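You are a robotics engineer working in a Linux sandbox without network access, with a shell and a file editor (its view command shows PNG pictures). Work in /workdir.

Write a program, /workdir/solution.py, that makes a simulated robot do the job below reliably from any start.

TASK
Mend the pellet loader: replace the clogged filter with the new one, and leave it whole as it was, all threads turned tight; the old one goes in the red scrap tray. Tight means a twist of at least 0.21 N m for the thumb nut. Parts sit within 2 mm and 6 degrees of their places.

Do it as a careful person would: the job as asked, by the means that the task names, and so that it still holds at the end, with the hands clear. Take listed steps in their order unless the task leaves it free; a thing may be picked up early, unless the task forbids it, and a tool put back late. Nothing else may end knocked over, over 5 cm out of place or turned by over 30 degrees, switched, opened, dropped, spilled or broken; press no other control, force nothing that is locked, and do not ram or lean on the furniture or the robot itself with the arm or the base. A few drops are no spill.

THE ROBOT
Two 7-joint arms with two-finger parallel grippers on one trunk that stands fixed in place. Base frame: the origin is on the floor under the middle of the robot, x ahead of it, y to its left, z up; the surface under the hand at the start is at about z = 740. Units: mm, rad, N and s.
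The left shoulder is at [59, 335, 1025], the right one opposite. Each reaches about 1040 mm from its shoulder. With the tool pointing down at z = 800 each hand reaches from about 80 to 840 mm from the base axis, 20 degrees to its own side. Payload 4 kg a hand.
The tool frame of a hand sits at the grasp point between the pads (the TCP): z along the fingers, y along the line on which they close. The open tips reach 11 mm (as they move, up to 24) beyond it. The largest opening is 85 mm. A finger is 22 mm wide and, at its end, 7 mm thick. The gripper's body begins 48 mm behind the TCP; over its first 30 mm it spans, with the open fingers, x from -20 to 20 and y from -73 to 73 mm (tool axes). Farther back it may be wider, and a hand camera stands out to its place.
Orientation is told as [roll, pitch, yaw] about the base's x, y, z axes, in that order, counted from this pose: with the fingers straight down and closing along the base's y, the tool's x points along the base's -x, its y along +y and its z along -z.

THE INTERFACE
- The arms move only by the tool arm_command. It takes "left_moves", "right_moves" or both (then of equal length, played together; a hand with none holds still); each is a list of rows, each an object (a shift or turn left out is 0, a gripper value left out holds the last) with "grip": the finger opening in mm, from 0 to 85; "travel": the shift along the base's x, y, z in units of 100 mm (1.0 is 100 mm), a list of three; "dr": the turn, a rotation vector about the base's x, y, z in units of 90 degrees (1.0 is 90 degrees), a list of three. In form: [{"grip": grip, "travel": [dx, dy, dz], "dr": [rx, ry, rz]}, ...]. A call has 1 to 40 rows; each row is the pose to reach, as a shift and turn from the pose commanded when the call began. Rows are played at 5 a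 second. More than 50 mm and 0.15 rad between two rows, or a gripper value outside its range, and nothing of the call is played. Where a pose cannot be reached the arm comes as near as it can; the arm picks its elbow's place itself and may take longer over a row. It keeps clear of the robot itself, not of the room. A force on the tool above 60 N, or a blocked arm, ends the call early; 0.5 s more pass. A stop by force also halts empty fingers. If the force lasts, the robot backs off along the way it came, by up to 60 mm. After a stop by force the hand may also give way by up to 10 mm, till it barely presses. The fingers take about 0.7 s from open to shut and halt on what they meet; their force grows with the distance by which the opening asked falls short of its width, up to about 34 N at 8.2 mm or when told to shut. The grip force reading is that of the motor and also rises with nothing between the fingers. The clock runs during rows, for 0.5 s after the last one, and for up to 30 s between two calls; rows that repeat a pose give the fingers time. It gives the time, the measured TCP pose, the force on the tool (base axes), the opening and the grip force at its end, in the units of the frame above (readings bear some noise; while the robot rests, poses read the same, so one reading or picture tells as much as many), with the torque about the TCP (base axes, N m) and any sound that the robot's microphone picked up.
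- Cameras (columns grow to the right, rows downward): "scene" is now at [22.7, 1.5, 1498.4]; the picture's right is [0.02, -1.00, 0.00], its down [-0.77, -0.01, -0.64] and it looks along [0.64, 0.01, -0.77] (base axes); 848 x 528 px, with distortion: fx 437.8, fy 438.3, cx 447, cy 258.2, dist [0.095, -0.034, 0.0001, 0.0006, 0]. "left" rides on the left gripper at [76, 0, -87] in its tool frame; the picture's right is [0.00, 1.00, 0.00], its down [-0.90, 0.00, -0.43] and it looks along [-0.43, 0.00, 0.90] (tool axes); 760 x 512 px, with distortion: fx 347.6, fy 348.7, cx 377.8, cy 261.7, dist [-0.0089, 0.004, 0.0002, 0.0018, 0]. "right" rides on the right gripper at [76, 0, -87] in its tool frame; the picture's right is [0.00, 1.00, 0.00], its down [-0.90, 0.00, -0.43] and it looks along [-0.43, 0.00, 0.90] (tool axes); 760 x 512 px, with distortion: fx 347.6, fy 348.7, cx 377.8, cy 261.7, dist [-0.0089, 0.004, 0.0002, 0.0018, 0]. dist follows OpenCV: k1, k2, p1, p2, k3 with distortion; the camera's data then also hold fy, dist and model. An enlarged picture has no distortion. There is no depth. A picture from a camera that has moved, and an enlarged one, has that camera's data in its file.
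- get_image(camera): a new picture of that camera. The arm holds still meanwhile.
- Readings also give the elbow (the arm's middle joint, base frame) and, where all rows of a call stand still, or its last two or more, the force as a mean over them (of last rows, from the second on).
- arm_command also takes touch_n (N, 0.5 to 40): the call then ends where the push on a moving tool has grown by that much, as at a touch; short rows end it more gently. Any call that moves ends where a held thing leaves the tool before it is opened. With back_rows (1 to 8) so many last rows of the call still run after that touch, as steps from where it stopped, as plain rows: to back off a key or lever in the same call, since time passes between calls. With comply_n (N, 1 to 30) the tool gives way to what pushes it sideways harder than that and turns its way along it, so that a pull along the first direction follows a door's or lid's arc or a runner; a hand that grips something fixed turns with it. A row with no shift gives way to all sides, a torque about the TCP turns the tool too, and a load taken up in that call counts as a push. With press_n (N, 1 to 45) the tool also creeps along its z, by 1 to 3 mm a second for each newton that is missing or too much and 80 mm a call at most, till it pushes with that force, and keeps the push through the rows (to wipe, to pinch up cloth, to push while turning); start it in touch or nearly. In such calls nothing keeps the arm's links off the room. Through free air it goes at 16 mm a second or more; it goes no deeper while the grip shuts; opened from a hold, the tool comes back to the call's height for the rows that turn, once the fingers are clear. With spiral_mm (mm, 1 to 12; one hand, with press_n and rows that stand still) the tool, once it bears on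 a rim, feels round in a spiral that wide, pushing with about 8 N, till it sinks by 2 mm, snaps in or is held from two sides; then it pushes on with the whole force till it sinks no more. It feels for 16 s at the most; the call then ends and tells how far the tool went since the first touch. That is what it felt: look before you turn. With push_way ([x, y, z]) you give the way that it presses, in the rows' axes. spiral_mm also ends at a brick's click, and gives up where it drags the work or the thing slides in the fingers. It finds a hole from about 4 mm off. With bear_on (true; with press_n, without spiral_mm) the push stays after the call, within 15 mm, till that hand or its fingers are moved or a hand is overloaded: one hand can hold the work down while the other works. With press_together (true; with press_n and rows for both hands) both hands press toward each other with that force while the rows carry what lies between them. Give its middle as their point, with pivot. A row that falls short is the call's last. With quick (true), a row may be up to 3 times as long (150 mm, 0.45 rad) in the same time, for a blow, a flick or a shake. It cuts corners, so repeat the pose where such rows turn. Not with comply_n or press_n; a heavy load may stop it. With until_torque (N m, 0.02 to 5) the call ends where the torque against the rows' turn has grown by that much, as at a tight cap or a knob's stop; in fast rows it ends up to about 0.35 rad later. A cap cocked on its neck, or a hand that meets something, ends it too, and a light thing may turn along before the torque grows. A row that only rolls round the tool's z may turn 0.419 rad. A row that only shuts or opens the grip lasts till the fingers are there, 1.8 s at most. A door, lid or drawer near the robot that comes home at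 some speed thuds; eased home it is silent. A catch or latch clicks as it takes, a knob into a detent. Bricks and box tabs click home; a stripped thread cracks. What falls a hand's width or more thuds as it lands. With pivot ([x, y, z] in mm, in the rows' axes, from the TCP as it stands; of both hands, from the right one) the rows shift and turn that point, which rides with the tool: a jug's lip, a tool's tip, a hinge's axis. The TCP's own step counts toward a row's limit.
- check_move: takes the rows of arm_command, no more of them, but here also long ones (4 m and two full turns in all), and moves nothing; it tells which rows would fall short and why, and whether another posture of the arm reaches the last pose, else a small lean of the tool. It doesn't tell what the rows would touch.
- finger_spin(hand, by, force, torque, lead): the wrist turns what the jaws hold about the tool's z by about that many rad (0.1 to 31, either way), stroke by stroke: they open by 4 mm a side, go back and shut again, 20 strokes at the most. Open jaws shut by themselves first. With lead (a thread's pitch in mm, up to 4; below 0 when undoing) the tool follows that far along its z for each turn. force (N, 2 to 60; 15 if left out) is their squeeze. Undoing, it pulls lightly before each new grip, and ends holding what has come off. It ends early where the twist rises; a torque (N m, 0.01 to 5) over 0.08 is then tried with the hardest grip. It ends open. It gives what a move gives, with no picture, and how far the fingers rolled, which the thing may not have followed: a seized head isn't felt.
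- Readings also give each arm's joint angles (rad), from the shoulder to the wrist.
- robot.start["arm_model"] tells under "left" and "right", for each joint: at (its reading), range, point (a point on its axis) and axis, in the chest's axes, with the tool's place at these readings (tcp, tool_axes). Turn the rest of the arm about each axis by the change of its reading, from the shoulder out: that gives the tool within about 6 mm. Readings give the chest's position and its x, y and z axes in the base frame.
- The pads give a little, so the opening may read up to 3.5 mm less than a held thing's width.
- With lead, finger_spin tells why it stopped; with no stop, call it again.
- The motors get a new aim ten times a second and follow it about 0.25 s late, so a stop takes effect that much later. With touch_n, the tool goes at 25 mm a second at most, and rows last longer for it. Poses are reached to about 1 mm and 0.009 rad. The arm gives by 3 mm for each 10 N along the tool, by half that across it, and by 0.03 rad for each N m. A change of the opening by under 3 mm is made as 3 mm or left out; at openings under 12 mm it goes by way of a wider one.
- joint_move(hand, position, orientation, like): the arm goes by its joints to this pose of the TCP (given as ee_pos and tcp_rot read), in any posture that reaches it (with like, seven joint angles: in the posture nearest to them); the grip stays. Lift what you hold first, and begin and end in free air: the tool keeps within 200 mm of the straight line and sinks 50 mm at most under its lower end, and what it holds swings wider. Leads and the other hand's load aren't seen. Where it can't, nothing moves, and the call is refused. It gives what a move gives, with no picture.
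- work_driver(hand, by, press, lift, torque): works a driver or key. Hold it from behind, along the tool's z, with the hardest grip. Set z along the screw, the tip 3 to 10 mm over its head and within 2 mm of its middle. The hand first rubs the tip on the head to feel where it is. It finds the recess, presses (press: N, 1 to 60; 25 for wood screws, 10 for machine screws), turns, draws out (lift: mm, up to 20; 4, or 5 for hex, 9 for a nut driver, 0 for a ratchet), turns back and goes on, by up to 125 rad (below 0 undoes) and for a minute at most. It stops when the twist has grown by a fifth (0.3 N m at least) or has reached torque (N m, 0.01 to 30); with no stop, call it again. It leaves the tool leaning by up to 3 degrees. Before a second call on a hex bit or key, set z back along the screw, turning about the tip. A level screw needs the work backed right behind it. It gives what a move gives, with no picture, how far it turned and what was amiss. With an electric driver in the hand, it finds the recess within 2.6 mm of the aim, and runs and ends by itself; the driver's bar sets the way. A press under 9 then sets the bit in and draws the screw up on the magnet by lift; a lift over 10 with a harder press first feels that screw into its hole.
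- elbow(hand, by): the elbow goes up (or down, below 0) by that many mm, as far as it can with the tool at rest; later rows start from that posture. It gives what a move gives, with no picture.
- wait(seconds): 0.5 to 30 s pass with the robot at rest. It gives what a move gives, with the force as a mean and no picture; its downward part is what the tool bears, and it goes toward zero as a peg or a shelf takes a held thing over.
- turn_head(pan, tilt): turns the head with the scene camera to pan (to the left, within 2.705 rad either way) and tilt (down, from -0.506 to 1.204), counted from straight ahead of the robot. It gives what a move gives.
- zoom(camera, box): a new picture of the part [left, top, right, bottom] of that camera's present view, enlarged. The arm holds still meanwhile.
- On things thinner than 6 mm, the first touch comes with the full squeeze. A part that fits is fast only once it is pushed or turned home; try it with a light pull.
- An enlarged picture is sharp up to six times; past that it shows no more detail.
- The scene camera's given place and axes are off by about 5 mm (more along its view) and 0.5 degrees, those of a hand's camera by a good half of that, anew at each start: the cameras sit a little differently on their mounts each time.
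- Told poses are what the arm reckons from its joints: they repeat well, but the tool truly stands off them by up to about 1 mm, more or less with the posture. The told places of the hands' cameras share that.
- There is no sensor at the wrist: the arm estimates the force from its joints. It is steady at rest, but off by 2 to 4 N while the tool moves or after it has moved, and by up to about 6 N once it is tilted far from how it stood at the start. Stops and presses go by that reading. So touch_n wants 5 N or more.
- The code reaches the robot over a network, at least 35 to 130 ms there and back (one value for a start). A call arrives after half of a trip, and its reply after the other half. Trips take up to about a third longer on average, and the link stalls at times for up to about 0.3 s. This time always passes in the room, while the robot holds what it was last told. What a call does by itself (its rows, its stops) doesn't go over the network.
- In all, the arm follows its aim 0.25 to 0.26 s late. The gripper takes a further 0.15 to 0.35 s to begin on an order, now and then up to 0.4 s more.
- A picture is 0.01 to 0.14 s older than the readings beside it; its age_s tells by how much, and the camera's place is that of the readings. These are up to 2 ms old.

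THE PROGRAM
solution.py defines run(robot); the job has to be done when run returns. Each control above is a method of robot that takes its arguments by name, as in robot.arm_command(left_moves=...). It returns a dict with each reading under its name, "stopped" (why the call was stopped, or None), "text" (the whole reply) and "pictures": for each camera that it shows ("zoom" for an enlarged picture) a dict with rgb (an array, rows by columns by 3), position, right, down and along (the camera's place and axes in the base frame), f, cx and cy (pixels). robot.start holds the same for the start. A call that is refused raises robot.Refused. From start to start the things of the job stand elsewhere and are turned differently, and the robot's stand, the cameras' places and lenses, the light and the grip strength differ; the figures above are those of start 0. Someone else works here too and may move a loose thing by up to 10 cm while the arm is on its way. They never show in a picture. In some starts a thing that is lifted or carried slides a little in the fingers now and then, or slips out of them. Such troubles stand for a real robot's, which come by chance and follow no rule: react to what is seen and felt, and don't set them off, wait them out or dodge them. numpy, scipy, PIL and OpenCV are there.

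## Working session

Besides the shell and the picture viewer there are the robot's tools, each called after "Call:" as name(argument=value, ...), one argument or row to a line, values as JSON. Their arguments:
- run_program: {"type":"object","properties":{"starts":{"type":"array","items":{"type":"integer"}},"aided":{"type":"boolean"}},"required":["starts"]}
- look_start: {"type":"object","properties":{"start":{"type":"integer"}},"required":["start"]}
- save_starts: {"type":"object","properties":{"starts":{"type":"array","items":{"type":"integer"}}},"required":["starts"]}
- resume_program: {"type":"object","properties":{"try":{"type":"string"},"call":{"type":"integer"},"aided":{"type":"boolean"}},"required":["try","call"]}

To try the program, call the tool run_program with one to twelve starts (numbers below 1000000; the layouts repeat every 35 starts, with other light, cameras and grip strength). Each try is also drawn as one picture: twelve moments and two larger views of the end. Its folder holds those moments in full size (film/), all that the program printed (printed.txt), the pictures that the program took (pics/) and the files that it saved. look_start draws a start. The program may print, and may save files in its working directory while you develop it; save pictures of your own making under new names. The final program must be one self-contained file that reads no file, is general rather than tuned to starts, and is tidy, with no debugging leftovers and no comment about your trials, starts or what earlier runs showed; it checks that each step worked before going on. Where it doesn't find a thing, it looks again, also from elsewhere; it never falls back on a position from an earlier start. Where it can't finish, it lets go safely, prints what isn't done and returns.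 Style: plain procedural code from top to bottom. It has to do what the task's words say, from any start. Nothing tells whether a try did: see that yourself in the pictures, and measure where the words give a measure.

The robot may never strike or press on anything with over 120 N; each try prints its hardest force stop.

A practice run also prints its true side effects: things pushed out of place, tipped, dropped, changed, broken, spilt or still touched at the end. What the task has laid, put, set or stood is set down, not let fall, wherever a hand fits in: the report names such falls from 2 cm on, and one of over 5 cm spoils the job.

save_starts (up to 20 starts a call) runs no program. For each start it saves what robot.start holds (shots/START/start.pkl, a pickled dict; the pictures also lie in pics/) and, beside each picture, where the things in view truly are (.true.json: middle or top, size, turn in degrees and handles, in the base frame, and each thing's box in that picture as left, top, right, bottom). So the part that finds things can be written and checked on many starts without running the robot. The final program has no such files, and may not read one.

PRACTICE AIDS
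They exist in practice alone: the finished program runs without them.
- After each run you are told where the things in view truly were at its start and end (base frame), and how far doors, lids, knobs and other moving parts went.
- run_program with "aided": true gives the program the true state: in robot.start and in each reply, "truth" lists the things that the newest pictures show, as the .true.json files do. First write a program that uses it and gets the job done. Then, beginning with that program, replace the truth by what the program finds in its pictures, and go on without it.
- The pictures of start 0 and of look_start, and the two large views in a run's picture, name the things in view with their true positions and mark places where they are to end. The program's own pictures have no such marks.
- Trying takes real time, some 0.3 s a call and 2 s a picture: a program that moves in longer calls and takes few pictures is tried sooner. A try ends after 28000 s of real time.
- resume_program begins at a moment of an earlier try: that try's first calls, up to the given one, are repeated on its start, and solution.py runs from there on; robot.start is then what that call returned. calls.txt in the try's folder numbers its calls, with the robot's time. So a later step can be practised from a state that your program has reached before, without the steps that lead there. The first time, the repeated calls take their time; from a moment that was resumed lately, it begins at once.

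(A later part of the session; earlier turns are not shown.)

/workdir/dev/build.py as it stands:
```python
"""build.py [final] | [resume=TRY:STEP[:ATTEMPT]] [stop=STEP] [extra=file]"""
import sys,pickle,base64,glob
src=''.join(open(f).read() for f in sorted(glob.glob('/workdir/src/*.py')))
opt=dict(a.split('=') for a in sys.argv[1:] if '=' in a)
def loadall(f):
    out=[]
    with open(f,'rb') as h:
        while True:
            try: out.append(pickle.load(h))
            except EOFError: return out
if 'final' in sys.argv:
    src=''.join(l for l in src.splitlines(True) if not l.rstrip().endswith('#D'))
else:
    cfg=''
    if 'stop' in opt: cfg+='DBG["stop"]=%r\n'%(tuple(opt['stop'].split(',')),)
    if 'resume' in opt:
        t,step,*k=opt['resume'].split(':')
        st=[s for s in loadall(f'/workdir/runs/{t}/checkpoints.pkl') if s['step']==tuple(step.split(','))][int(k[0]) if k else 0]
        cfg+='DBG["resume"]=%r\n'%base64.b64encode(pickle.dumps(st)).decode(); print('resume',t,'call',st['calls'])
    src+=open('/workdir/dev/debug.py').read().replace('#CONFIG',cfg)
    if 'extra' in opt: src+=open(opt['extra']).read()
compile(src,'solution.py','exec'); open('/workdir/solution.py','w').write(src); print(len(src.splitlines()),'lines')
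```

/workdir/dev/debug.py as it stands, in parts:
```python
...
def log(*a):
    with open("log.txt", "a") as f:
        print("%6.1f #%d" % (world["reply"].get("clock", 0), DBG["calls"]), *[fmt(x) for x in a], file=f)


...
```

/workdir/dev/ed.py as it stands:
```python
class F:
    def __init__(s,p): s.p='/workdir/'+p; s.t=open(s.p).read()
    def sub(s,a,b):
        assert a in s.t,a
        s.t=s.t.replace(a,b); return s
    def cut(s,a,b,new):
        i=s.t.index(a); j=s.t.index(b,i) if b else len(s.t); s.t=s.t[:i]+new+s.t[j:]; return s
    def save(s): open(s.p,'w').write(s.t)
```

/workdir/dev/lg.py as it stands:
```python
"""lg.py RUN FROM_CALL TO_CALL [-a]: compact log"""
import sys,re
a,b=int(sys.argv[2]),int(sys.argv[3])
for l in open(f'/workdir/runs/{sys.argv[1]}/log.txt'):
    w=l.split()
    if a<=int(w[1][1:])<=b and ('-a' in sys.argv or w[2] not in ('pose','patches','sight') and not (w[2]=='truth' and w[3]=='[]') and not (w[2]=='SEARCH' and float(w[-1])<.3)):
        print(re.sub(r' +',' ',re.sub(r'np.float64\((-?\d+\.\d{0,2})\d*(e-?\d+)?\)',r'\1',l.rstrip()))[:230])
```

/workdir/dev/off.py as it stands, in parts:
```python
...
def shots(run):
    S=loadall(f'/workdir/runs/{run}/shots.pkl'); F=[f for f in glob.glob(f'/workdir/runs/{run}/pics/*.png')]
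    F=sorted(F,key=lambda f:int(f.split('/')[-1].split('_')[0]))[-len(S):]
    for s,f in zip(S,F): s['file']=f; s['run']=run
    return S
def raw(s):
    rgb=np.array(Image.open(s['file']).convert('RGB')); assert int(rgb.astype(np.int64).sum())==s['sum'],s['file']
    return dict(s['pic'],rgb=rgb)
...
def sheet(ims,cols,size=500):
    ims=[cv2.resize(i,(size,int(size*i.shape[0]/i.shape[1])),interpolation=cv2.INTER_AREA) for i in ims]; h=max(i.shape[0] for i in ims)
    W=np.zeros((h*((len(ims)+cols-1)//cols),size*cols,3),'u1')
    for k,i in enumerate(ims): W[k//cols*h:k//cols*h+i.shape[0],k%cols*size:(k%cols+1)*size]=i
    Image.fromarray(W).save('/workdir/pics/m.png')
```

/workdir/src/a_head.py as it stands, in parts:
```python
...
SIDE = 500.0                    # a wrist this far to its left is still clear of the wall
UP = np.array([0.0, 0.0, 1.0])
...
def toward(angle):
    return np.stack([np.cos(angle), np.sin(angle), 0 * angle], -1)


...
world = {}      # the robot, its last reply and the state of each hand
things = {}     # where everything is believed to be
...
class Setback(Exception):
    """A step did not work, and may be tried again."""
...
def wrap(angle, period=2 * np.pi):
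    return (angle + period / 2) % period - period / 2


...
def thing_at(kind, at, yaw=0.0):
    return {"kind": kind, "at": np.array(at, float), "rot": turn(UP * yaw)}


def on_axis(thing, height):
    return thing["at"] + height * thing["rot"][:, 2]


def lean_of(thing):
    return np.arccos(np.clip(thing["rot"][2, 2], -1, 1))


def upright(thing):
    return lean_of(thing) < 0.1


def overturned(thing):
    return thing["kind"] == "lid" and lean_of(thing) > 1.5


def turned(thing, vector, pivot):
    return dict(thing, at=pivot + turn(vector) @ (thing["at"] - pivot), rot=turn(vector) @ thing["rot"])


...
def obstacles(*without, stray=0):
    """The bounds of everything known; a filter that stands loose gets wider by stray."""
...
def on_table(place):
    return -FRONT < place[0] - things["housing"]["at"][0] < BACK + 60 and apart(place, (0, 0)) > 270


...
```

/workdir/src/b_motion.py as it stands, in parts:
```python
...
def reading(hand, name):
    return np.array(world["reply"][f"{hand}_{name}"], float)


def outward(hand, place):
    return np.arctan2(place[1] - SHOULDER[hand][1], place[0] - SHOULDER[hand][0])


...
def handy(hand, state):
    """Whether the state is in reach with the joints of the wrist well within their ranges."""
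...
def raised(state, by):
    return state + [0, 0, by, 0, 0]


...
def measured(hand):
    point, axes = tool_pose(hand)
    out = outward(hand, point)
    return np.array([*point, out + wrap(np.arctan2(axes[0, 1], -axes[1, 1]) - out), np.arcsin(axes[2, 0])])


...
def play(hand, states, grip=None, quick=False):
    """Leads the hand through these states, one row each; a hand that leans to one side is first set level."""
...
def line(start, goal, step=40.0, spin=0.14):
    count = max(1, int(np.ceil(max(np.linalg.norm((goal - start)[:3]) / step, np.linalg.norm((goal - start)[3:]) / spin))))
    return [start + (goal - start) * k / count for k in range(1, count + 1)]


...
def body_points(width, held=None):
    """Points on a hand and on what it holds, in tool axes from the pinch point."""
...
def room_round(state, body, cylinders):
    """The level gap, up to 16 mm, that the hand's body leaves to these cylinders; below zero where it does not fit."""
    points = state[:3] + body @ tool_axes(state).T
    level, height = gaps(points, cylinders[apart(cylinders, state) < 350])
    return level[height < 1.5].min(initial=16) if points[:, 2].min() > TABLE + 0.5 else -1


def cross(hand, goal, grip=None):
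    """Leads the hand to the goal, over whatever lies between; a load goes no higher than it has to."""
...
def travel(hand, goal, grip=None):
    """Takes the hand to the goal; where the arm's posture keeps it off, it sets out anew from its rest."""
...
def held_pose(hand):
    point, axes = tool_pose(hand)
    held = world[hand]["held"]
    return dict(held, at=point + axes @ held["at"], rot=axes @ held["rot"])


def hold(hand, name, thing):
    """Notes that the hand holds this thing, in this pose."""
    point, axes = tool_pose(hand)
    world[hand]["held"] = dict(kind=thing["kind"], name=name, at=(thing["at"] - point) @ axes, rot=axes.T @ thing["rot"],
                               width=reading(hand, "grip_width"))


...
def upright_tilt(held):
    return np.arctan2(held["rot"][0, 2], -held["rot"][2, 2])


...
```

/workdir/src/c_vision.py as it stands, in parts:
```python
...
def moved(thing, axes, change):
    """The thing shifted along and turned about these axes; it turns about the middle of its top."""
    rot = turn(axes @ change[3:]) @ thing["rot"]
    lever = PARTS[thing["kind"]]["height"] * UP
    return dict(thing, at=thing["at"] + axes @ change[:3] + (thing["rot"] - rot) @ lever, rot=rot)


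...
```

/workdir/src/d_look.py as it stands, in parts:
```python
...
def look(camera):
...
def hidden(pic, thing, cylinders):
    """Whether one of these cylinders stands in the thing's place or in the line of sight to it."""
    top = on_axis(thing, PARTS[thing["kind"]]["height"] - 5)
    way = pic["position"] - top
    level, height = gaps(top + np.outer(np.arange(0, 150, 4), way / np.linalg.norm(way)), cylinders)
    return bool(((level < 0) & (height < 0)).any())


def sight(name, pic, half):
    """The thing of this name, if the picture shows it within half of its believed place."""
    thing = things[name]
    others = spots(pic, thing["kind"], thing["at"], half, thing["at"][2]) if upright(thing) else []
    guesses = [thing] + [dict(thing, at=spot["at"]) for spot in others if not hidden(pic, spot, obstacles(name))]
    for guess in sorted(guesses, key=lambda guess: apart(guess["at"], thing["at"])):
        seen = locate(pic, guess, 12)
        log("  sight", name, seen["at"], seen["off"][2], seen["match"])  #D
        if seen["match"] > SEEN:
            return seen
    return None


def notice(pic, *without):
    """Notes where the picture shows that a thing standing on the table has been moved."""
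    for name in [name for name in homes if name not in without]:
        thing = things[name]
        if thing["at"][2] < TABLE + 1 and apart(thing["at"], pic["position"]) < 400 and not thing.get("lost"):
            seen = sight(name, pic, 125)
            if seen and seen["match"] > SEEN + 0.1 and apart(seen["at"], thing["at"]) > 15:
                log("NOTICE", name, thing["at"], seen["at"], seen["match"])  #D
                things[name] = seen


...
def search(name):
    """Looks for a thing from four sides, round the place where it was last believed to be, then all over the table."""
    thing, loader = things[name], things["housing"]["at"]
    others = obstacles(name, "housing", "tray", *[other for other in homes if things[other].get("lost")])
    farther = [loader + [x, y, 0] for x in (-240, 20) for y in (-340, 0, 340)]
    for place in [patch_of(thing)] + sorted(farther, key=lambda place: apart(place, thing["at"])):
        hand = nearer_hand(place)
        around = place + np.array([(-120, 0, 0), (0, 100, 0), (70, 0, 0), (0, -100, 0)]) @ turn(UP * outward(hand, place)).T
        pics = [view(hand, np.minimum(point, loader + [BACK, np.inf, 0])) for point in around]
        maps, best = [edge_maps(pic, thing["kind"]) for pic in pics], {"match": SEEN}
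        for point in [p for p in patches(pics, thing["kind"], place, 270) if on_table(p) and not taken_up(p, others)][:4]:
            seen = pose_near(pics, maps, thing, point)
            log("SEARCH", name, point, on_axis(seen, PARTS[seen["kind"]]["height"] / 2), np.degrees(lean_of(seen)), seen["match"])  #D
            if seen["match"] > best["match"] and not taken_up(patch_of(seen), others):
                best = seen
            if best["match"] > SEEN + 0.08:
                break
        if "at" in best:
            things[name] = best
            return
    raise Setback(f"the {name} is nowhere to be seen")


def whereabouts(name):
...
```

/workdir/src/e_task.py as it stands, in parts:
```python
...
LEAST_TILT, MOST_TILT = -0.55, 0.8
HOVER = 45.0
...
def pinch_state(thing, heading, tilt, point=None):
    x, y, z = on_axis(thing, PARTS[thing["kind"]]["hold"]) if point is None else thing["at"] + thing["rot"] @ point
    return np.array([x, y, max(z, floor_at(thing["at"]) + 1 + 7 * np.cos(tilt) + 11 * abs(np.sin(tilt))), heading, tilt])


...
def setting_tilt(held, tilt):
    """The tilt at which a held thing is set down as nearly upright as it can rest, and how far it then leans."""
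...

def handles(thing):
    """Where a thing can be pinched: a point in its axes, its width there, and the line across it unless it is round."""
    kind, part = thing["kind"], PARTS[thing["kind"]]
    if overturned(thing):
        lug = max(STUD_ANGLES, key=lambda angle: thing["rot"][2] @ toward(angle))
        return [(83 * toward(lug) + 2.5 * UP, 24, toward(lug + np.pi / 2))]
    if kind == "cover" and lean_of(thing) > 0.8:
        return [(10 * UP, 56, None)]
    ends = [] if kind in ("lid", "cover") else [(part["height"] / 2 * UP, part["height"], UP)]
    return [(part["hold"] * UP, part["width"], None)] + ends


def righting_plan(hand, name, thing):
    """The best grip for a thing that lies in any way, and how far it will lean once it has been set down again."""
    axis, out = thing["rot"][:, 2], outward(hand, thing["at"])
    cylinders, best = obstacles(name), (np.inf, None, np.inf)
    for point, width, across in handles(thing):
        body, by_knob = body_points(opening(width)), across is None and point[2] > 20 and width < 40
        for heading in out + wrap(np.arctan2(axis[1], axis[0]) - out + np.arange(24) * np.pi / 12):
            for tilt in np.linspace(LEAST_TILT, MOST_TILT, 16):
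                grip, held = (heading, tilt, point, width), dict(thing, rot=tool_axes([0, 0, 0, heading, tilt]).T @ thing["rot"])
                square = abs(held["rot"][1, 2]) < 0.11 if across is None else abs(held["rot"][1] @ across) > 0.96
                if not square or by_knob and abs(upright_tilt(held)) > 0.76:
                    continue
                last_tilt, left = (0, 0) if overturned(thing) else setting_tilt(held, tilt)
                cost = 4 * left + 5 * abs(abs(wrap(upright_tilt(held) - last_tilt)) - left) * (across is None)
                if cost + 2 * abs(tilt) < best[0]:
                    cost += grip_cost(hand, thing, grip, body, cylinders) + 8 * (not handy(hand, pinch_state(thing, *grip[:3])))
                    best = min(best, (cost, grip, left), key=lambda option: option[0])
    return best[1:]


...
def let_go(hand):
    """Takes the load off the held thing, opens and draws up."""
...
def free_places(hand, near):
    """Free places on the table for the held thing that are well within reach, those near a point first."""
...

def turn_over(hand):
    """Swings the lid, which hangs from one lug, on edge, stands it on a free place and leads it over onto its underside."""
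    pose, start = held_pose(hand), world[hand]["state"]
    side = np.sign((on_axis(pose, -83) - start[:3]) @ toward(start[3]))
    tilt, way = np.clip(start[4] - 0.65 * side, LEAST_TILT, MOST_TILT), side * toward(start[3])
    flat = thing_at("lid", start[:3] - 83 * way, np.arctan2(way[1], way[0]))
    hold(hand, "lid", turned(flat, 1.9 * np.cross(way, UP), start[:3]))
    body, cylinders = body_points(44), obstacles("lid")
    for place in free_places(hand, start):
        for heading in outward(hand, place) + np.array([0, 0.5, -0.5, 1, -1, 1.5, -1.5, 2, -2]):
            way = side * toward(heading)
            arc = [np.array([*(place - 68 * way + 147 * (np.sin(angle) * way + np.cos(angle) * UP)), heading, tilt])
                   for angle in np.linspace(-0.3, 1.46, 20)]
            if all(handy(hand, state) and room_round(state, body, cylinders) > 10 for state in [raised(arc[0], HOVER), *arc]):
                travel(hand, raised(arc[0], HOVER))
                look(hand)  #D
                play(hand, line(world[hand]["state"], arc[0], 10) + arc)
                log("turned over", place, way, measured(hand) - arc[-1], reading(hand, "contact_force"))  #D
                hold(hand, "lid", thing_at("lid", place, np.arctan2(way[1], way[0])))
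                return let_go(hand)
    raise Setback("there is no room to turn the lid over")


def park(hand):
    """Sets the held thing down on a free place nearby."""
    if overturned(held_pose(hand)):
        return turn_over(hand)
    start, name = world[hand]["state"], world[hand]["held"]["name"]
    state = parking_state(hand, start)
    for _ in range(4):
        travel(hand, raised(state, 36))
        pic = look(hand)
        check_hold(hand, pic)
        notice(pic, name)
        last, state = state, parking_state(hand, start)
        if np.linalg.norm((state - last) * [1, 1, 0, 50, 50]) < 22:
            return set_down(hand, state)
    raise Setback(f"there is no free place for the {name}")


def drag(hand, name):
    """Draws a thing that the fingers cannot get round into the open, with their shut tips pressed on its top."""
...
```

Call:
resume_program(
  try="026_start51",
  call=177,
  aided=true,
)

```text
start 51: the program ran to its end; ended at 495 s after 79 calls; force stops 1, the hardest at 68 N; side effects: none; picture: runs/028_start51/film.png
truly, at the start (base frame, mm): new filter middle [514.0, 40.0, 776.0], turned 3.0 degrees; housing lid middle [673.0, 0.0, 851.0], turned -90.0 degrees; thumb nut middle [740.0, 0.0, 834.0], turned -90.0 degrees; thumb nut middle [620.0, 70.0, 834.0], turned -90.0 degrees; thumb nut middle [620.0, -69.0, 834.0], turned -90.0 degrees; red scrap tray top [559.0, -279.0, 744.0], turned 24.0 degrees; scrap tray middle [559.0, -279.0, 757.0], turned 24.0 degrees
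truly, at the end (base frame, mm): new filter middle [277.0, 113.0, 776.0], turned -1.0 degrees; filter cover middle [660.0, 0.0, 833.0], turned -90.0 degrees; housing lid middle [403.0, 237.0, 771.0], turned -105.0 degrees; thumb nut middle [711.0, 149.0, 749.0], turned -50.0 degrees; thumb nut middle [581.0, 161.0, 749.0], turned 177.0 degrees; thumb nut middle [500.0, -135.0, 749.0], turned -142.0 degrees; clogged filter middle [660.0, 0.0, 790.0], turned -90.0 degrees; red scrap tray top [559.0, -279.0, 744.0], turned 24.0 degrees; scrap tray middle [559.0, -279.0, 757.0], turned 24.0 degrees
remove lid: stopped in row 19 (left hand): the force on the tool passed its limit at 68 N (the readings are from after the stop); the commanded pose is now the measured one
The new filter is in, the loader is closed and tight, and the clogged filter is in the tray.
```

```bash
cd /workdir; python3 dev/lg.py 028_start51 170 300 | cut -c1-330 | head -50; python3 - <<'E'
exec(open('/workdir/dev/off.py').read())
S=[s for s in shots('028_start51') if s['held'] or s['n']<192][-6:]
print([s['n'] for s in S])
sheet([raw(s)['rgb'] for s in S],3,500)
E
```

```text
 321.7 #178 STEP remove ('lid',) 0
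 330.0 #186 SEARCH lid [515.34 -29.66 808. ] [500.93 -17.19 772.54] 132.926 0.605
 330.0 #186 RIGHTING lid left (-0.23, -0.01, array([83. , 0. , 2.5]), 24)
 348.4 #188 NOTICE nut 3 [ 531.92 -109.89 740. ] [ 500.01 -134.77 740. ] 0.663
 348.4 #188 seen lid [524.25 -16.95 793.99] 3.020 0.539
 351.9 #190 between lid [0.12 0.09 0. ] [ 0.8 0.39 -0.23 -0. 0. ] -0.767 0.476
 360.4 #194 truth [('housing lid', [266.0, 234.0, 851.0], 760.0, -101.0, 104)] hand [279.07 235.05 925.41 -0.41 -0.54]
 364.8 #195 TEXT ['stopped in row 19 (left hand): the force on the tool passed its limit at 68 N (the readings are from after the stop); the commanded pose is now the measured one'] [414.31 175.59 878.96 -0.4 -0.55] [ 1.1 -1.9 -3.
 364.8 #195 STEP remove ('lid',) 1
 370.0 #197 settle [-1.47 1.38 0.86 -0. -0.01] [-0.03 0.25 0.1 2.2 -0.63 0.78 2.01]
 371.4 #198 settle [-1.37 1.38 1.06 -0. -0.01] [-0.03 0.25 0.1 2.2 -0.63 0.78 2.01]
 373.5 #201 truth [('housing lid', [382.0, 222.0, 821.0], 726.0, -160.0, 128)] hand [386.72 233.46 890.72 -1.4 0.41]
 373.5 #201 hold lid [-1.85 -0.34 -0.05] [0. 0. 0.] [0.06, 0.02] [393.93 179.48 829.76]
 379.2 #204 set down [395.71 178.75 787.76] 733.574 133.270
 382.3 #208 truth [('housing lid', [384.0, 214.0, 781.0], 691.0, -161.0, 133)] hand [386.87 233.87 892.51 -1.4 0.41]
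 387.1 #211 truth [('housing lid', [384.0, 214.0, 781.0], 691.0, -161.0, 133)] hand [372.13 221.37 949.5 -0.33 0. ]
 393.1 #217 SEARCH lid [382.84 185.86 816. ] [386.44 206.41 772.54] 132.926 0.653
 393.1 #217 RIGHTING lid left (-1.13, -0.01, array([83. , 0. , 2.5]), 24)
 424.7 #219 seen lid [396.26 185.2 793.99] 1.772 0.565
 428.2 #221 between lid [0.09 0.03 0. ] [ 0.38 -0. -0.59 0. -0. ] -0.322 0.560
 440.0 #226 turned over [390.55 240.9 740. ] [ 0.97 -0.26 -0. ] [ 0.35 -0.23 -0.72 0. 0. ] [ 0.5 -1.1 1.6]
 452.1 #238 SEARCH lid [390.65 243.5 784. ] [392.1 240.7 771.5] 0.000 0.530
 473.2 #240 truth [('housing lid', [404.0, 237.0, 771.0], 740.0, -105.0, 0)] hand [392.65 241.04 836.2 -0.26 -0. ]
 473.2 #240 seen lid [391.72 240.97 740. ] -0.260 0.484
 477.6 #242 truth [('housing lid', [404.0, 237.0, 771.0], 740.0, -105.0, 0)] hand [392.28 240.84 791.6 -0.26 0. ]
 477.6 #242 between lid [ 0.15 -0.18 0. ] [ 0.56 -0.13 -0.4 0. 0. ] 0.390 0.550
 482.4 #246 truth [('housing lid', [403.0, 238.0, 807.0], 776.0, -105.0, 0)] hand [391.58 240.74 827.6 -0.26 0. ]
 482.4 #246 hold lid [-0.1 0.33 0.55] [0. 0. 0.] [0.58, 0.58] [391.04 241.22 776.45]
 486.4 #247 set down [391.99 240.86 740.44] 740.276 0.109
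 489.5 #251 truth [('housing lid', [403.0, 237.0, 771.0], 740.0, -105.0, 0)] hand [391.42 239.83 836.1 -0.26 0. ]
 489.5 #251 STEP empty_hands () 0
 492.1 #253 STEP use ('left',) 0
 492.1 #253 STEP use ('right',) 0
 495.4 #256 ENDTraceback (most recent call last):
  File "<stdin>", line 2, in <module>
KeyError: 'held'
```

View /workdir/pics/m.png

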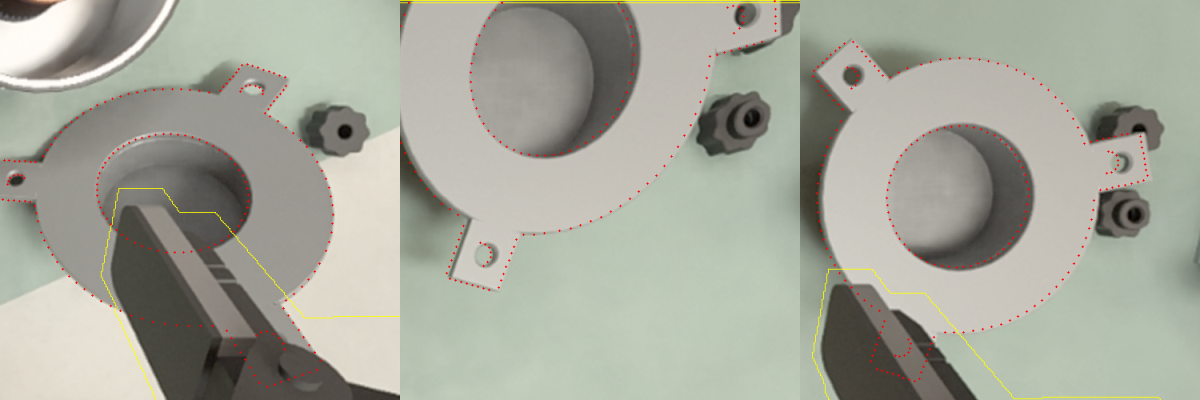

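```bash
cd /workdir; python3 - <<'E'
import sys; sys.path.insert(0,'/workdir/dev')
from ed import F
f=F('src/e_task.py')
f.sub('''def handles(thing):''','''def on_edge(lid, state):
    """For an overturned lid held by a lug: whether its underside faces the camera (1) or not (-1), and the tilt that
    swings it a little past upright."""
    side = np.sign((on_axis(lid, -83) - state[:3]) @ toward(state[3]))
    return side, state[4] - side * (lean_of(lid) - 1.3)


def handles(thing):''')
f.sub('''                last_tilt, left = (0, 0) if overturned(thing) else setting_tilt(held, tilt)
                cost = 4 * left + 5 * abs(abs(wrap(upright_tilt(held) - last_tilt)) - left) * (across is None)
''','''                if overturned(thing):
                    wanted = on_edge(thing, pinch_state(thing, *grip[:3]))[1]
                    cost, left = 6 * max(0, wanted - MOST_TILT, LEAST_TILT - wanted), 0
                else:
                    last_tilt, left = setting_tilt(held, tilt)
                    cost = 4 * left + 5 * abs(abs(wrap(upright_tilt(held) - last_tilt)) - left) * (across is None)
''')
f.cut('def turn_over(hand):','def park(hand):','''def turn_over(hand):
    """Swings the lid, which hangs from one lug, on edge, stands it on a free place and leads it over onto its underside."""
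    start = world[hand]["state"]
    side, tilt = on_edge(held_pose(hand), start)
    tilt, way = np.clip(tilt, LEAST_TILT, MOST_TILT), side * toward(start[3])
    flat = thing_at("lid", start[:3] - 83 * way, np.arctan2(way[1], way[0]))
    hold(hand, "lid", turned(flat, 2.1 * np.cross(way, UP), start[:3]))
    body, cylinders = body_points(44), obstacles("lid")
    for place in free_places(hand, start):
        for heading in outward(hand, place) + np.array([0, 0.5, -0.5, 1, -1, 1.5, -1.5, 2, -2]):
            way = side * toward(heading)
            arc = [np.array([*(place - 68 * way + 145 * (np.sin(angle) * way + np.cos(angle) * UP)), heading, tilt])
                   for angle in np.linspace(-0.2, 1.46, 20)]
            if all(handy(hand, state) and room_round(state, body, cylinders) > 10 for state in [raised(arc[0], HOVER), *arc]):
                travel(hand, raised(arc[0], HOVER))
                look(hand)  #D
                play(hand, line(world[hand]["state"], arc[0], 10) + arc[:13])
                log("turning over", place, way, measured(hand) - arc[12], reading(hand, "contact_force"))  #D
                if measured(hand)[2] < arc[12][2] + 5:
                    play(hand, arc[13:])
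                hold(hand, "lid", thing_at("lid", place, np.arctan2(way[1], way[0])))
                return let_go(hand)
    raise Setback("there is no room to turn the lid over")


''')
f.save()
E
python3 dev/build.py "resume=026_start51:remove,lid:1" "stop=remove,cover"
```

```text
resume 026_start51 call 177
1689 lines
```

Call:
resume_program(
  try="026_start51",
  call=177,
  aided=true,
)

```text
start 51: the program ran to its end; ended at 472 s after 59 calls; force stops 0; side effects: none; picture: runs/029_start51/film.png
truly, at the start (base frame, mm): new filter middle [514.0, 40.0, 776.0], turned 3.0 degrees; housing lid middle [673.0, 0.0, 851.0], turned -90.0 degrees; thumb nut middle [740.0, 0.0, 834.0], turned -90.0 degrees; thumb nut middle [620.0, 70.0, 834.0], turned -90.0 degrees; thumb nut middle [620.0, -69.0, 834.0], turned -90.0 degrees; red scrap tray top [559.0, -279.0, 744.0], turned 24.0 degrees; scrap tray middle [559.0, -279.0, 757.0], turned 24.0 degrees
truly, at the end (base frame, mm): new filter middle [357.0, 91.0, 776.0], turned -36.0 degrees; filter cover middle [660.0, 0.0, 833.0], turned -90.0 degrees; housing lid middle [383.0, 185.0, 771.0], turned -113.0 degrees; thumb nut middle [711.0, 149.0, 749.0], turned -50.0 degrees; thumb nut middle [581.0, 161.0, 749.0], turned 177.0 degrees; thumb nut middle [500.0, -135.0, 749.0], turned -142.0 degrees; clogged filter middle [660.0, 0.0, 790.0], turned -90.0 degrees; red scrap tray top [559.0, -279.0, 744.0], turned 24.0 degrees; scrap tray middle [559.0, -279.0, 757.0], turned 24.0 degrees
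The new filter is in, the loader is closed and tight, and the clogged filter is in the tray.
```

```bash
cd /workdir; python3 dev/lg.py 029_start51 170 300 | cut -c1-250 | head -40; python3 - <<'E'
exec(open('/workdir/dev/off.py').read())
S=[s for s in shots('029_start51') if s['camera']=='left' and 186<s['n']<215][:9]
print([s['n'] for s in S])
sheet([raw(s)['rgb'] for s in S],3,420)
E
```

```text
 321.7 #178 STEP remove ('lid',) 0
 330.0 #186 SEARCH lid [515.34 -29.66 808. ] [500.49 -17.41 772.54] 132.926 0.597
 330.0 #186 RIGHTING lid left (-3.09, -0.19, array([83. , 0. , 2.5]), 24)
 353.9 #188 NOTICE nut 3 [ 531.92 -109.89 740. ] [ 499.86 -134.72 740. ] 0.679
 364.4 #194 truth [('housing lid', [492.0, -17.0, 781.0], 693.0, -92.0, 133)] hand [485.95 -17.78 949.91 -0.68 0.4 ]
 366.3 #196 SEARCH lid [518.5 -33.12 800. ] [500.57 -17.41 772.54] 132.926 0.549
 366.3 #196 RIGHTING lid left (0.04, 0.44, array([83. , 0. , 2.5]), 24)
 398.7 #198 seen lid [523.76 -16.36 793.99] 3.008 0.498
 401.7 #200 between lid [-0.16 0.16 0. ] [ 0.94 0.4 -0.28 -0. 0. ] -0.904 0.497
 414.3 #205 turning over [380.55 190.9 740. ] [ 0.92 -0.4 -0. ] [ 0.75 0.08 -0.32 -0. 0. ] [-0.7 -0.5 0.1]
 422.2 #212 truth [('housing lid', [385.0, 190.0, 771.0], 740.0, -113.0, 0)] hand [363.58 198.47 949.8 -0.41 0.01]
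 428.2 #218 SEARCH lid [374.44 196.81 792. ] [373.77 195.59 771.5 ] 0.000 0.533
 450.1 #220 truth [('housing lid', [385.0, 190.0, 771.0], 740.0, -113.0, 0)] hand [374.45 195.98 837.3 -0.41 0. ]
 450.1 #220 seen lid [373.17 195.63 740. ] -0.410 0.510
 454.0 #222 truth [('housing lid', [385.0, 190.0, 771.0], 740.0, -113.0, 0)] hand [373.75 196.38 792.1 -0.41 0. ]
 454.0 #222 between lid [-0.11 0.26 0. ] [ 0.57 0.75 0.1 -0. 0. ] 0.532 0.558
 459.0 #226 truth [('housing lid', [383.0, 186.0, 808.0], 776.0, -113.0, 0)] hand [371.63 190.85 829. -0.41 0. ]
 459.0 #226 hold lid [0.65 0.25 0.3 ] [ 0. 0. -0.] [0.62, 0.63] [371.89 191. 776.8 ]
 462.8 #227 set down [371.52 190.65 740.3 ] 740.259 0.035
 466.0 #231 truth [('housing lid', [383.0, 185.0, 771.0], 740.0, -113.0, 0)] hand [370.79 191.02 837.2 -0.41 0.01]
 466.0 #231 STEP empty_hands () 0
 468.7 #233 STEP use ('left',) 0
 468.7 #233 STEP use ('right',) 0
 472.3 #236 END
[188, 190, 192, 194, 196, 198, 200, 204, 212]
```

View /workdir/pics/m.png

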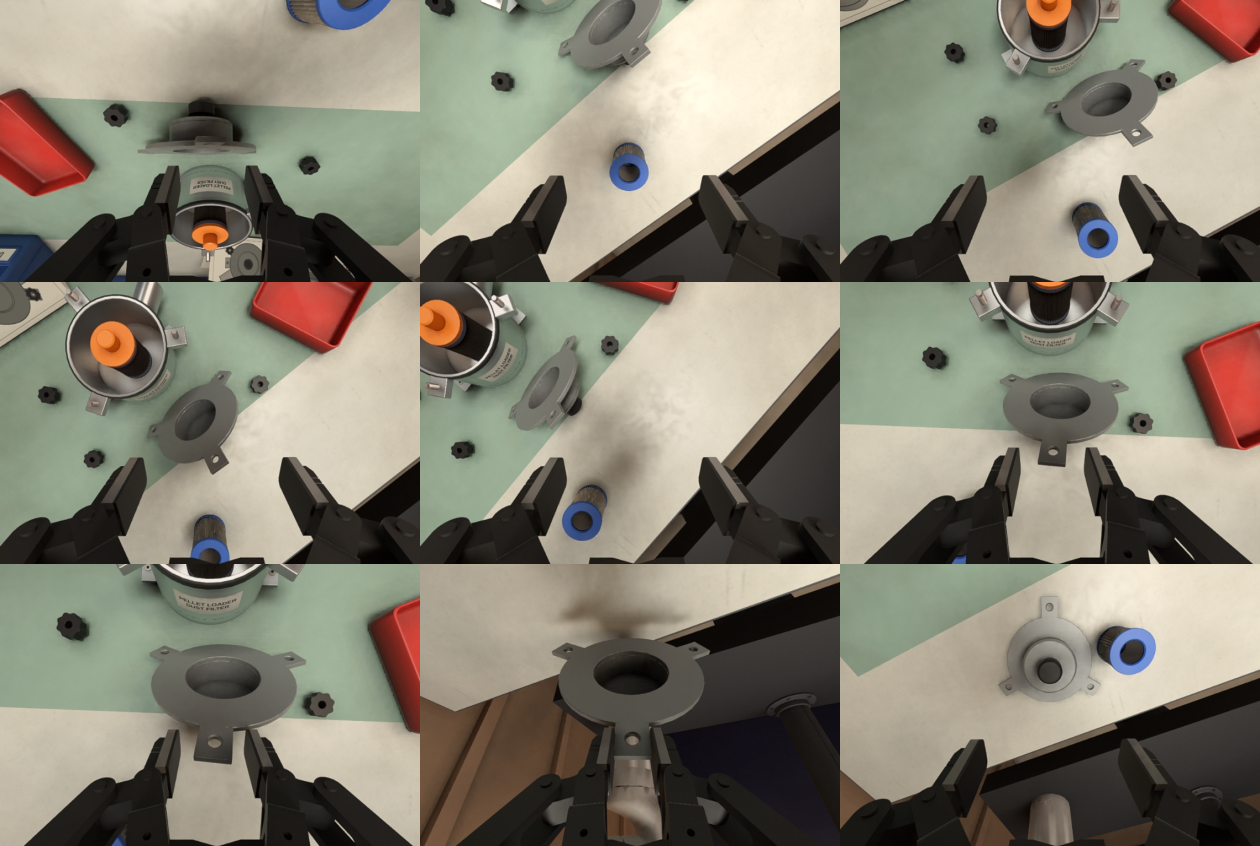

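```bash
cd /workdir; python3 - <<'E'
import sys; sys.path.insert(0,'/workdir/dev')
from ed import F
f=F('src/d_look.py')
f.sub('''for spot in others if not hidden(pic, spot, obstacles(name))]''','''for spot in others
                         if on_table(spot["at"]) and not hidden(pic, spot, obstacles(name))]''')
f.cut('def notice(','        thing = things[name]','''def notice(pic, without, half=125):
    """Notes where the picture shows that another thing standing on the table has been moved."""
    for name in [name for name in homes if name != without]:
''')
f.sub('seen = sight(name, pic, 125)\n            if seen and','seen = sight(name, pic, half)\n            if seen and')
f.sub('''            things[name] = best
            return
''','''            things[name] = best
            for pic in pics:
                notice(pic, name, 250)
            return
''')
f.save()
E
grep -n "notice(" src/*.py; python3 dev/build.py
```

```text
src/d_look.py:61:def notice(pic, without, half=125):
src/d_look.py:100:                notice(pic, name, 250)
src/e_task.py:119:    notice(pic, name)
src/e_task.py:256:        notice(pic, name)
1690 lines
```

Call:
run_program(
  starts=[140,141,142,143,144,145,146,147,148,149,150,151],
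  aided=true,
)

```text
start 140: the program ran to its end; ended at 644 s after 385 calls; force stops 0; side effects: none; picture: runs/030_start140/film.png
truly, at the start (base frame, mm): new filter middle [484.0, 52.0, 776.0], turned 12.0 degrees; housing lid middle [673.0, 150.0, 851.0], turned -90.0 degrees; thumb nut middle [740.0, 150.0, 834.0], turned -90.0 degrees; thumb nut middle [620.0, 220.0, 834.0], turned -90.0 degrees; thumb nut middle [620.0, 81.0, 834.0], turned -90.0 degrees; red scrap tray top [700.0, -180.0, 744.0], turned -90.0 degrees
truly, at the end (base frame, mm): housing lid middle [672.0, 150.0, 851.0], turned -90.0 degrees; thumb nut middle [740.0, 150.0, 834.0], turned -118.0 degrees; thumb nut middle [620.0, 220.0, 834.0], turned 105.0 degrees; thumb nut middle [620.0, 81.0, 834.0], turned 22.0 degrees; clogged filter middle [700.0, -179.0, 780.0], turned -107.0 degrees; red scrap tray top [700.0, -180.0, 744.0], turned -90.0 degrees
The new filter is in, the loader is closed and tight, and the clogged filter is in the tray.

start 141: the program ran to its end; ended at 665 s after 409 calls; force stops 0; side effects: none; picture: runs/030_start141/film.png
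truly, at the start (base frame, mm): new filter middle [510.0, 71.0, 776.0], turned -97.0 degrees; housing lid middle [723.0, 150.0, 851.0], turned -90.0 degrees; thumb nut middle [790.0, 150.0, 834.0], turned -90.0 degrees; thumb nut middle [670.0, 220.0, 834.0], turned -90.0 degrees; thumb nut middle [670.0, 81.0, 834.0], turned -90.0 degrees; red scrap tray top [750.0, -180.0, 744.0], turned -90.0 degrees
truly, at the end (base frame, mm): housing lid middle [722.0, 150.0, 851.0], turned -90.0 degrees; thumb nut middle [790.0, 150.0, 834.0], turned -84.0 degrees; thumb nut middle [670.0, 220.0, 834.0], turned 74.0 degrees; thumb nut middle [670.0, 81.0, 834.0], turned 74.0 degrees; clogged filter middle [748.0, -176.0, 780.0], turned -130.0 degrees; red scrap tray top [750.0, -180.0, 744.0], turned -90.0 degrees
The new filter is in, the loader is closed and tight, and the clogged filter is in the tray.

start 142: the program ran to its end; ended at 691 s after 396 calls; force stops 0; side effects: none; picture: runs/030_start142/film.png
truly, at the start (base frame, mm): new filter middle [543.0, -178.0, 776.0], turned 30.0 degrees; housing lid middle [673.0, 0.0, 851.0], turned -90.0 degrees; thumb nut middle [740.0, 0.0, 834.0], turned -90.0 degrees; thumb nut middle [620.0, 70.0, 834.0], turned -90.0 degrees; thumb nut middle [620.0, -69.0, 834.0], turned -90.0 degrees; red scrap tray top [668.0, -236.0, 744.0], turned -88.0 degrees; scrap tray middle [668.0, -236.0, 757.0], turned -88.0 degrees
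truly, at the end (base frame, mm): housing lid middle [673.0, 0.0, 851.0], turned -90.0 degrees; thumb nut middle [740.0, 0.0, 834.0], turned -76.0 degrees; thumb nut middle [620.0, 70.0, 834.0], turned -55.0 degrees; thumb nut middle [620.0, -69.0, 834.0], turned -164.0 degrees; clogged filter middle [668.0, -236.0, 780.0], turned -110.0 degrees; red scrap tray top [668.0, -236.0, 744.0], turned -88.0 degrees; scrap tray middle [668.0, -236.0, 757.0], turned -88.0 degrees
The new filter is in, the loader is closed and tight, and the clogged filter is in the tray.

start 143: the program ran to its end; ended at 648 s after 379 calls; force stops 0; side effects: none; picture: runs/030_start143/film.png
truly, at the start (base frame, mm): new filter middle [599.0, -100.0, 776.0], turned -6.0 degrees; housing lid middle [673.0, 100.0, 851.0], turned -90.0 degrees; thumb nut middle [740.0, 100.0, 834.0], turned -90.0 degrees; thumb nut middle [620.0, 170.0, 834.0], turned -90.0 degrees; thumb nut middle [620.0, 31.0, 834.0], turned -90.0 degrees; red scrap tray top [700.0, -230.0, 744.0], turned -90.0 degrees; scrap tray middle [700.0, -230.0, 757.0], turned -90.0 degrees
truly, at the end (base frame, mm): housing lid middle [673.0, 100.0, 851.0], turned -90.0 degrees; thumb nut middle [740.0, 100.0, 834.0], turned -51.0 degrees; thumb nut middle [620.0, 170.0, 834.0], turned 170.0 degrees; thumb nut middle [620.0, 31.0, 834.0], turned 102.0 degrees; clogged filter middle [700.0, -230.0, 780.0], turned -117.0 degrees; red scrap tray top [700.0, -230.0, 744.0], turned -90.0 degrees
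The new filter is in, the loader is closed and tight, and the clogged filter is in the tray.

start 144: the program ran to its end; ended at 631 s after 389 calls; force stops 0; side effects: none; picture: runs/030_start144/film.png
truly, at the start (base frame, mm): new filter middle [506.0, 96.0, 776.0], turned -25.0 degrees; housing lid middle [673.0, 0.0, 851.0], turned -90.0 degrees; thumb nut middle [740.0, 0.0, 834.0], turned -90.0 degrees; thumb nut middle [620.0, 69.0, 834.0], turned -90.0 degrees; thumb nut middle [620.0, -69.0, 834.0], turned -90.0 degrees; red scrap tray top [728.0, -163.0, 744.0], turned -166.0 degrees
truly, at the end (base frame, mm): housing lid middle [673.0, 0.0, 851.0], turned -90.0 degrees; thumb nut middle [740.0, 0.0, 834.0], turned -112.0 degrees; thumb nut middle [620.0, 69.0, 834.0], turned -47.0 degrees; thumb nut middle [620.0, -69.0, 834.0], turned 84.0 degrees; clogged filter middle [729.0, -163.0, 780.0], turned -105.0 degrees; red scrap tray top [728.0, -163.0, 744.0], turned -166.0 degrees
The new filter is in, the loader is closed and tight, and the clogged filter is in the tray.

start 145: the program ran to its end; ended at 692 s after 404 calls; force stops 0; side effects: none; picture: runs/030_start145/film.png
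truly, at the start (base frame, mm): new filter middle [681.0, 316.0, 776.0], turned -44.0 degrees; housing lid middle [723.0, 150.0, 851.0], turned -90.0 degrees; thumb nut middle [790.0, 150.0, 834.0], turned -90.0 degrees; thumb nut middle [670.0, 219.0, 834.0], turned -90.0 degrees; thumb nut middle [670.0, 81.0, 834.0], turned -90.0 degrees; red scrap tray top [638.0, -54.0, 744.0], turned -10.0 degrees; scrap tray middle [638.0, -54.0, 757.0], turned -10.0 degrees
truly, at the end (base frame, mm): housing lid middle [723.0, 150.0, 851.0], turned -90.0 degrees; thumb nut middle [790.0, 150.0, 834.0], turned 160.0 degrees; thumb nut middle [670.0, 219.0, 834.0], turned -164.0 degrees; thumb nut middle [670.0, 81.0, 834.0], turned -128.0 degrees; clogged filter middle [638.0, -54.0, 780.0], turned -118.0 degrees; red scrap tray top [638.0, -54.0, 744.0], turned -10.0 degrees
install new filter: the new filter slipped out of the fingers
The new filter is in, the loader is closed and tight, and the clogged filter is in the tray.

start 146: the program ran to its end; ended at 641 s after 379 calls; force stops 0; side effects: none; picture: runs/030_start146/film.png
truly, at the start (base frame, mm): new filter middle [692.0, 46.0, 776.0], turned 135.0 degrees; housing lid middle [673.0, 200.0, 851.0], turned -90.0 degrees; thumb nut middle [740.0, 200.0, 834.0], turned -90.0 degrees; thumb nut middle [620.0, 270.0, 834.0], turned -90.0 degrees; thumb nut middle [620.0, 131.0, 834.0], turned -90.0 degrees; red scrap tray top [700.0, -130.0, 744.0], turned -90.0 degrees; scrap tray middle [700.0, -130.0, 757.0], turned -90.0 degrees
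truly, at the end (base frame, mm): housing lid middle [673.0, 200.0, 851.0], turned -90.0 degrees; thumb nut middle [740.0, 200.0, 834.0], turned -115.0 degrees; thumb nut middle [620.0, 270.0, 834.0], turned -164.0 degrees; thumb nut middle [620.0, 131.0, 834.0], turned -138.0 degrees; clogged filter middle [704.0, -133.0, 780.0], turned -118.0 degrees; red scrap tray top [700.0, -130.0, 744.0], turned -90.0 degrees
fasten nut 3: the nut 3 slipped out of the fingers
The new filter is in, the loader is closed and tight, and the clogged filter is in the tray.

start 147: the program ran to its end; ended at 603 s after 364 calls; force stops 0; side effects: none; picture: runs/030_start147/film.png
truly, at the start (base frame, mm): new filter middle [576.0, -176.0, 776.0], turned -130.0 degrees; housing lid middle [673.0, 0.0, 851.0], turned -90.0 degrees; thumb nut middle [740.0, 0.0, 834.0], turned -90.0 degrees; thumb nut middle [620.0, 70.0, 834.0], turned -90.0 degrees; thumb nut middle [620.0, -69.0, 834.0], turned -90.0 degrees; red scrap tray top [700.0, -330.0, 744.0], turned -90.0 degrees
truly, at the end (base frame, mm): housing lid middle [672.0, 0.0, 851.0], turned -90.0 degrees; thumb nut middle [740.0, 0.0, 834.0], turned -61.0 degrees; thumb nut middle [620.0, 70.0, 834.0], turned -138.0 degrees; thumb nut middle [620.0, -69.0, 834.0], turned 86.0 degrees; clogged filter middle [701.0, -331.0, 780.0], turned -115.0 degrees; red scrap tray top [700.0, -330.0, 744.0], turned -90.0 degrees; scrap tray middle [700.0, -330.0, 757.0], turned -90.0 degrees
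The new filter is in, the loader is closed and tight, and the clogged filter is in the tray.

start 148: the program ran to its end; ended at 693 s after 421 calls; force stops 0; side effects: none; picture: runs/030_start148/film.png
truly, at the start (base frame, mm): new filter middle [555.0, 8.0, 776.0], turned -176.0 degrees; housing lid middle [673.0, 100.0, 851.0], turned -90.0 degrees; thumb nut middle [740.0, 100.0, 834.0], turned -90.0 degrees; thumb nut middle [620.0, 170.0, 834.0], turned -90.0 degrees; thumb nut middle [620.0, 31.0, 834.0], turned -90.0 degrees; red scrap tray top [606.0, -183.0, 744.0], turned 5.0 degrees; scrap tray middle [606.0, -183.0, 757.0], turned 5.0 degrees
truly, at the end (base frame, mm): housing lid middle [674.0, 100.0, 851.0], turned -90.0 degrees; thumb nut middle [740.0, 100.0, 834.0], turned -112.0 degrees; thumb nut middle [620.0, 170.0, 834.0], turned -27.0 degrees; thumb nut middle [620.0, 31.0, 834.0], turned -153.0 degrees; clogged filter middle [611.0, -183.0, 780.0], turned -111.0 degrees; red scrap tray top [606.0, -183.0, 744.0], turned 5.0 degrees; scrap tray middle [606.0, -183.0, 757.0], turned 5.0 degrees
remove cover: the cover slipped out of the fingers
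The new filter is in, the loader is closed and tight, and the clogged filter is in the tray.

start 149: the program ran to its end; ended at 718 s after 415 calls; force stops 0; side effects: none; picture: runs/030_start149/film.png
truly, at the start (base frame, mm): new filter middle [568.0, 157.0, 776.0], turned -133.0 degrees; housing lid middle [723.0, 150.0, 851.0], turned -90.0 degrees; thumb nut middle [790.0, 150.0, 834.0], turned -90.0 degrees; thumb nut middle [670.0, 220.0, 834.0], turned -90.0 degrees; thumb nut middle [670.0, 81.0, 834.0], turned -90.0 degrees; red scrap tray top [573.0, -109.0, 744.0], turned -118.0 degrees; scrap tray middle [573.0, -109.0, 757.0], turned -118.0 degrees
truly, at the end (base frame, mm): housing lid middle [723.0, 150.0, 851.0], turned -90.0 degrees; thumb nut middle [790.0, 150.0, 834.0], turned -72.0 degrees; thumb nut middle [670.0, 220.0, 834.0], turned 131.0 degrees; thumb nut middle [670.0, 81.0, 834.0], turned 84.0 degrees; clogged filter middle [575.0, -109.0, 780.0], turned -120.0 degrees; red scrap tray top [573.0, -109.0, 744.0], turned -118.0 degrees
remove nut 3: the nut 3 slipped out of the fingers
The new filter is in, the loader is closed and tight, and the clogged filter is in the tray.

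start 150: the program ran to its end; ended at 646 s after 385 calls; force stops 0; side effects: none; picture: runs/030_start150/film.png
truly, at the start (base frame, mm): new filter middle [566.0, 119.0, 776.0], turned -61.0 degrees; housing lid middle [723.0, 150.0, 851.0], turned -90.0 degrees; thumb nut middle [790.0, 150.0, 834.0], turned -90.0 degrees; thumb nut middle [670.0, 219.0, 834.0], turned -90.0 degrees; thumb nut middle [670.0, 81.0, 834.0], turned -90.0 degrees; red scrap tray top [750.0, -180.0, 744.0], turned -90.0 degrees; scrap tray middle [750.0, -180.0, 757.0], turned -90.0 degrees
truly, at the end (base frame, mm): housing lid middle [723.0, 149.0, 851.0], turned -90.0 degrees; thumb nut middle [790.0, 150.0, 834.0], turned -68.0 degrees; thumb nut middle [670.0, 219.0, 834.0], turned -133.0 degrees; thumb nut middle [670.0, 81.0, 834.0], turned -60.0 degrees; clogged filter middle [750.0, -181.0, 780.0], turned -131.0 degrees; red scrap tray top [750.0, -180.0, 744.0], turned -90.0 degrees
The new filter is in, the loader is closed and tight, and the clogged filter is in the tray.

start 151: the program ran to its end; ended at 603 s after 377 calls; force stops 0; side effects: none; picture: runs/030_start151/film.png
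truly, at the start (base frame, mm): new filter middle [747.0, -46.0, 776.0], turned 175.0 degrees; housing lid middle [673.0, 100.0, 851.0], turned -90.0 degrees; thumb nut middle [740.0, 100.0, 834.0], turned -90.0 degrees; thumb nut middle [620.0, 170.0, 834.0], turned -90.0 degrees; thumb nut middle [620.0, 31.0, 834.0], turned -90.0 degrees; red scrap tray top [618.0, -165.0, 744.0], turned 100.0 degrees; scrap tray middle [618.0, -165.0, 757.0], turned 100.0 degrees
truly, at the end (base frame, mm): housing lid middle [673.0, 100.0, 851.0], turned -90.0 degrees; thumb nut middle [740.0, 100.0, 834.0], turned -148.0 degrees; thumb nut middle [620.0, 170.0, 834.0], turned 163.0 degrees; thumb nut middle [620.0, 31.0, 834.0], turned -173.0 degrees; clogged filter middle [612.0, -159.0, 780.0], turned -108.0 degrees; scrap tray middle [618.0, -165.0, 757.0], turned 100.0 degrees
The new filter is in, the loader is closed and tight, and the clogged filter is in the tray.
```

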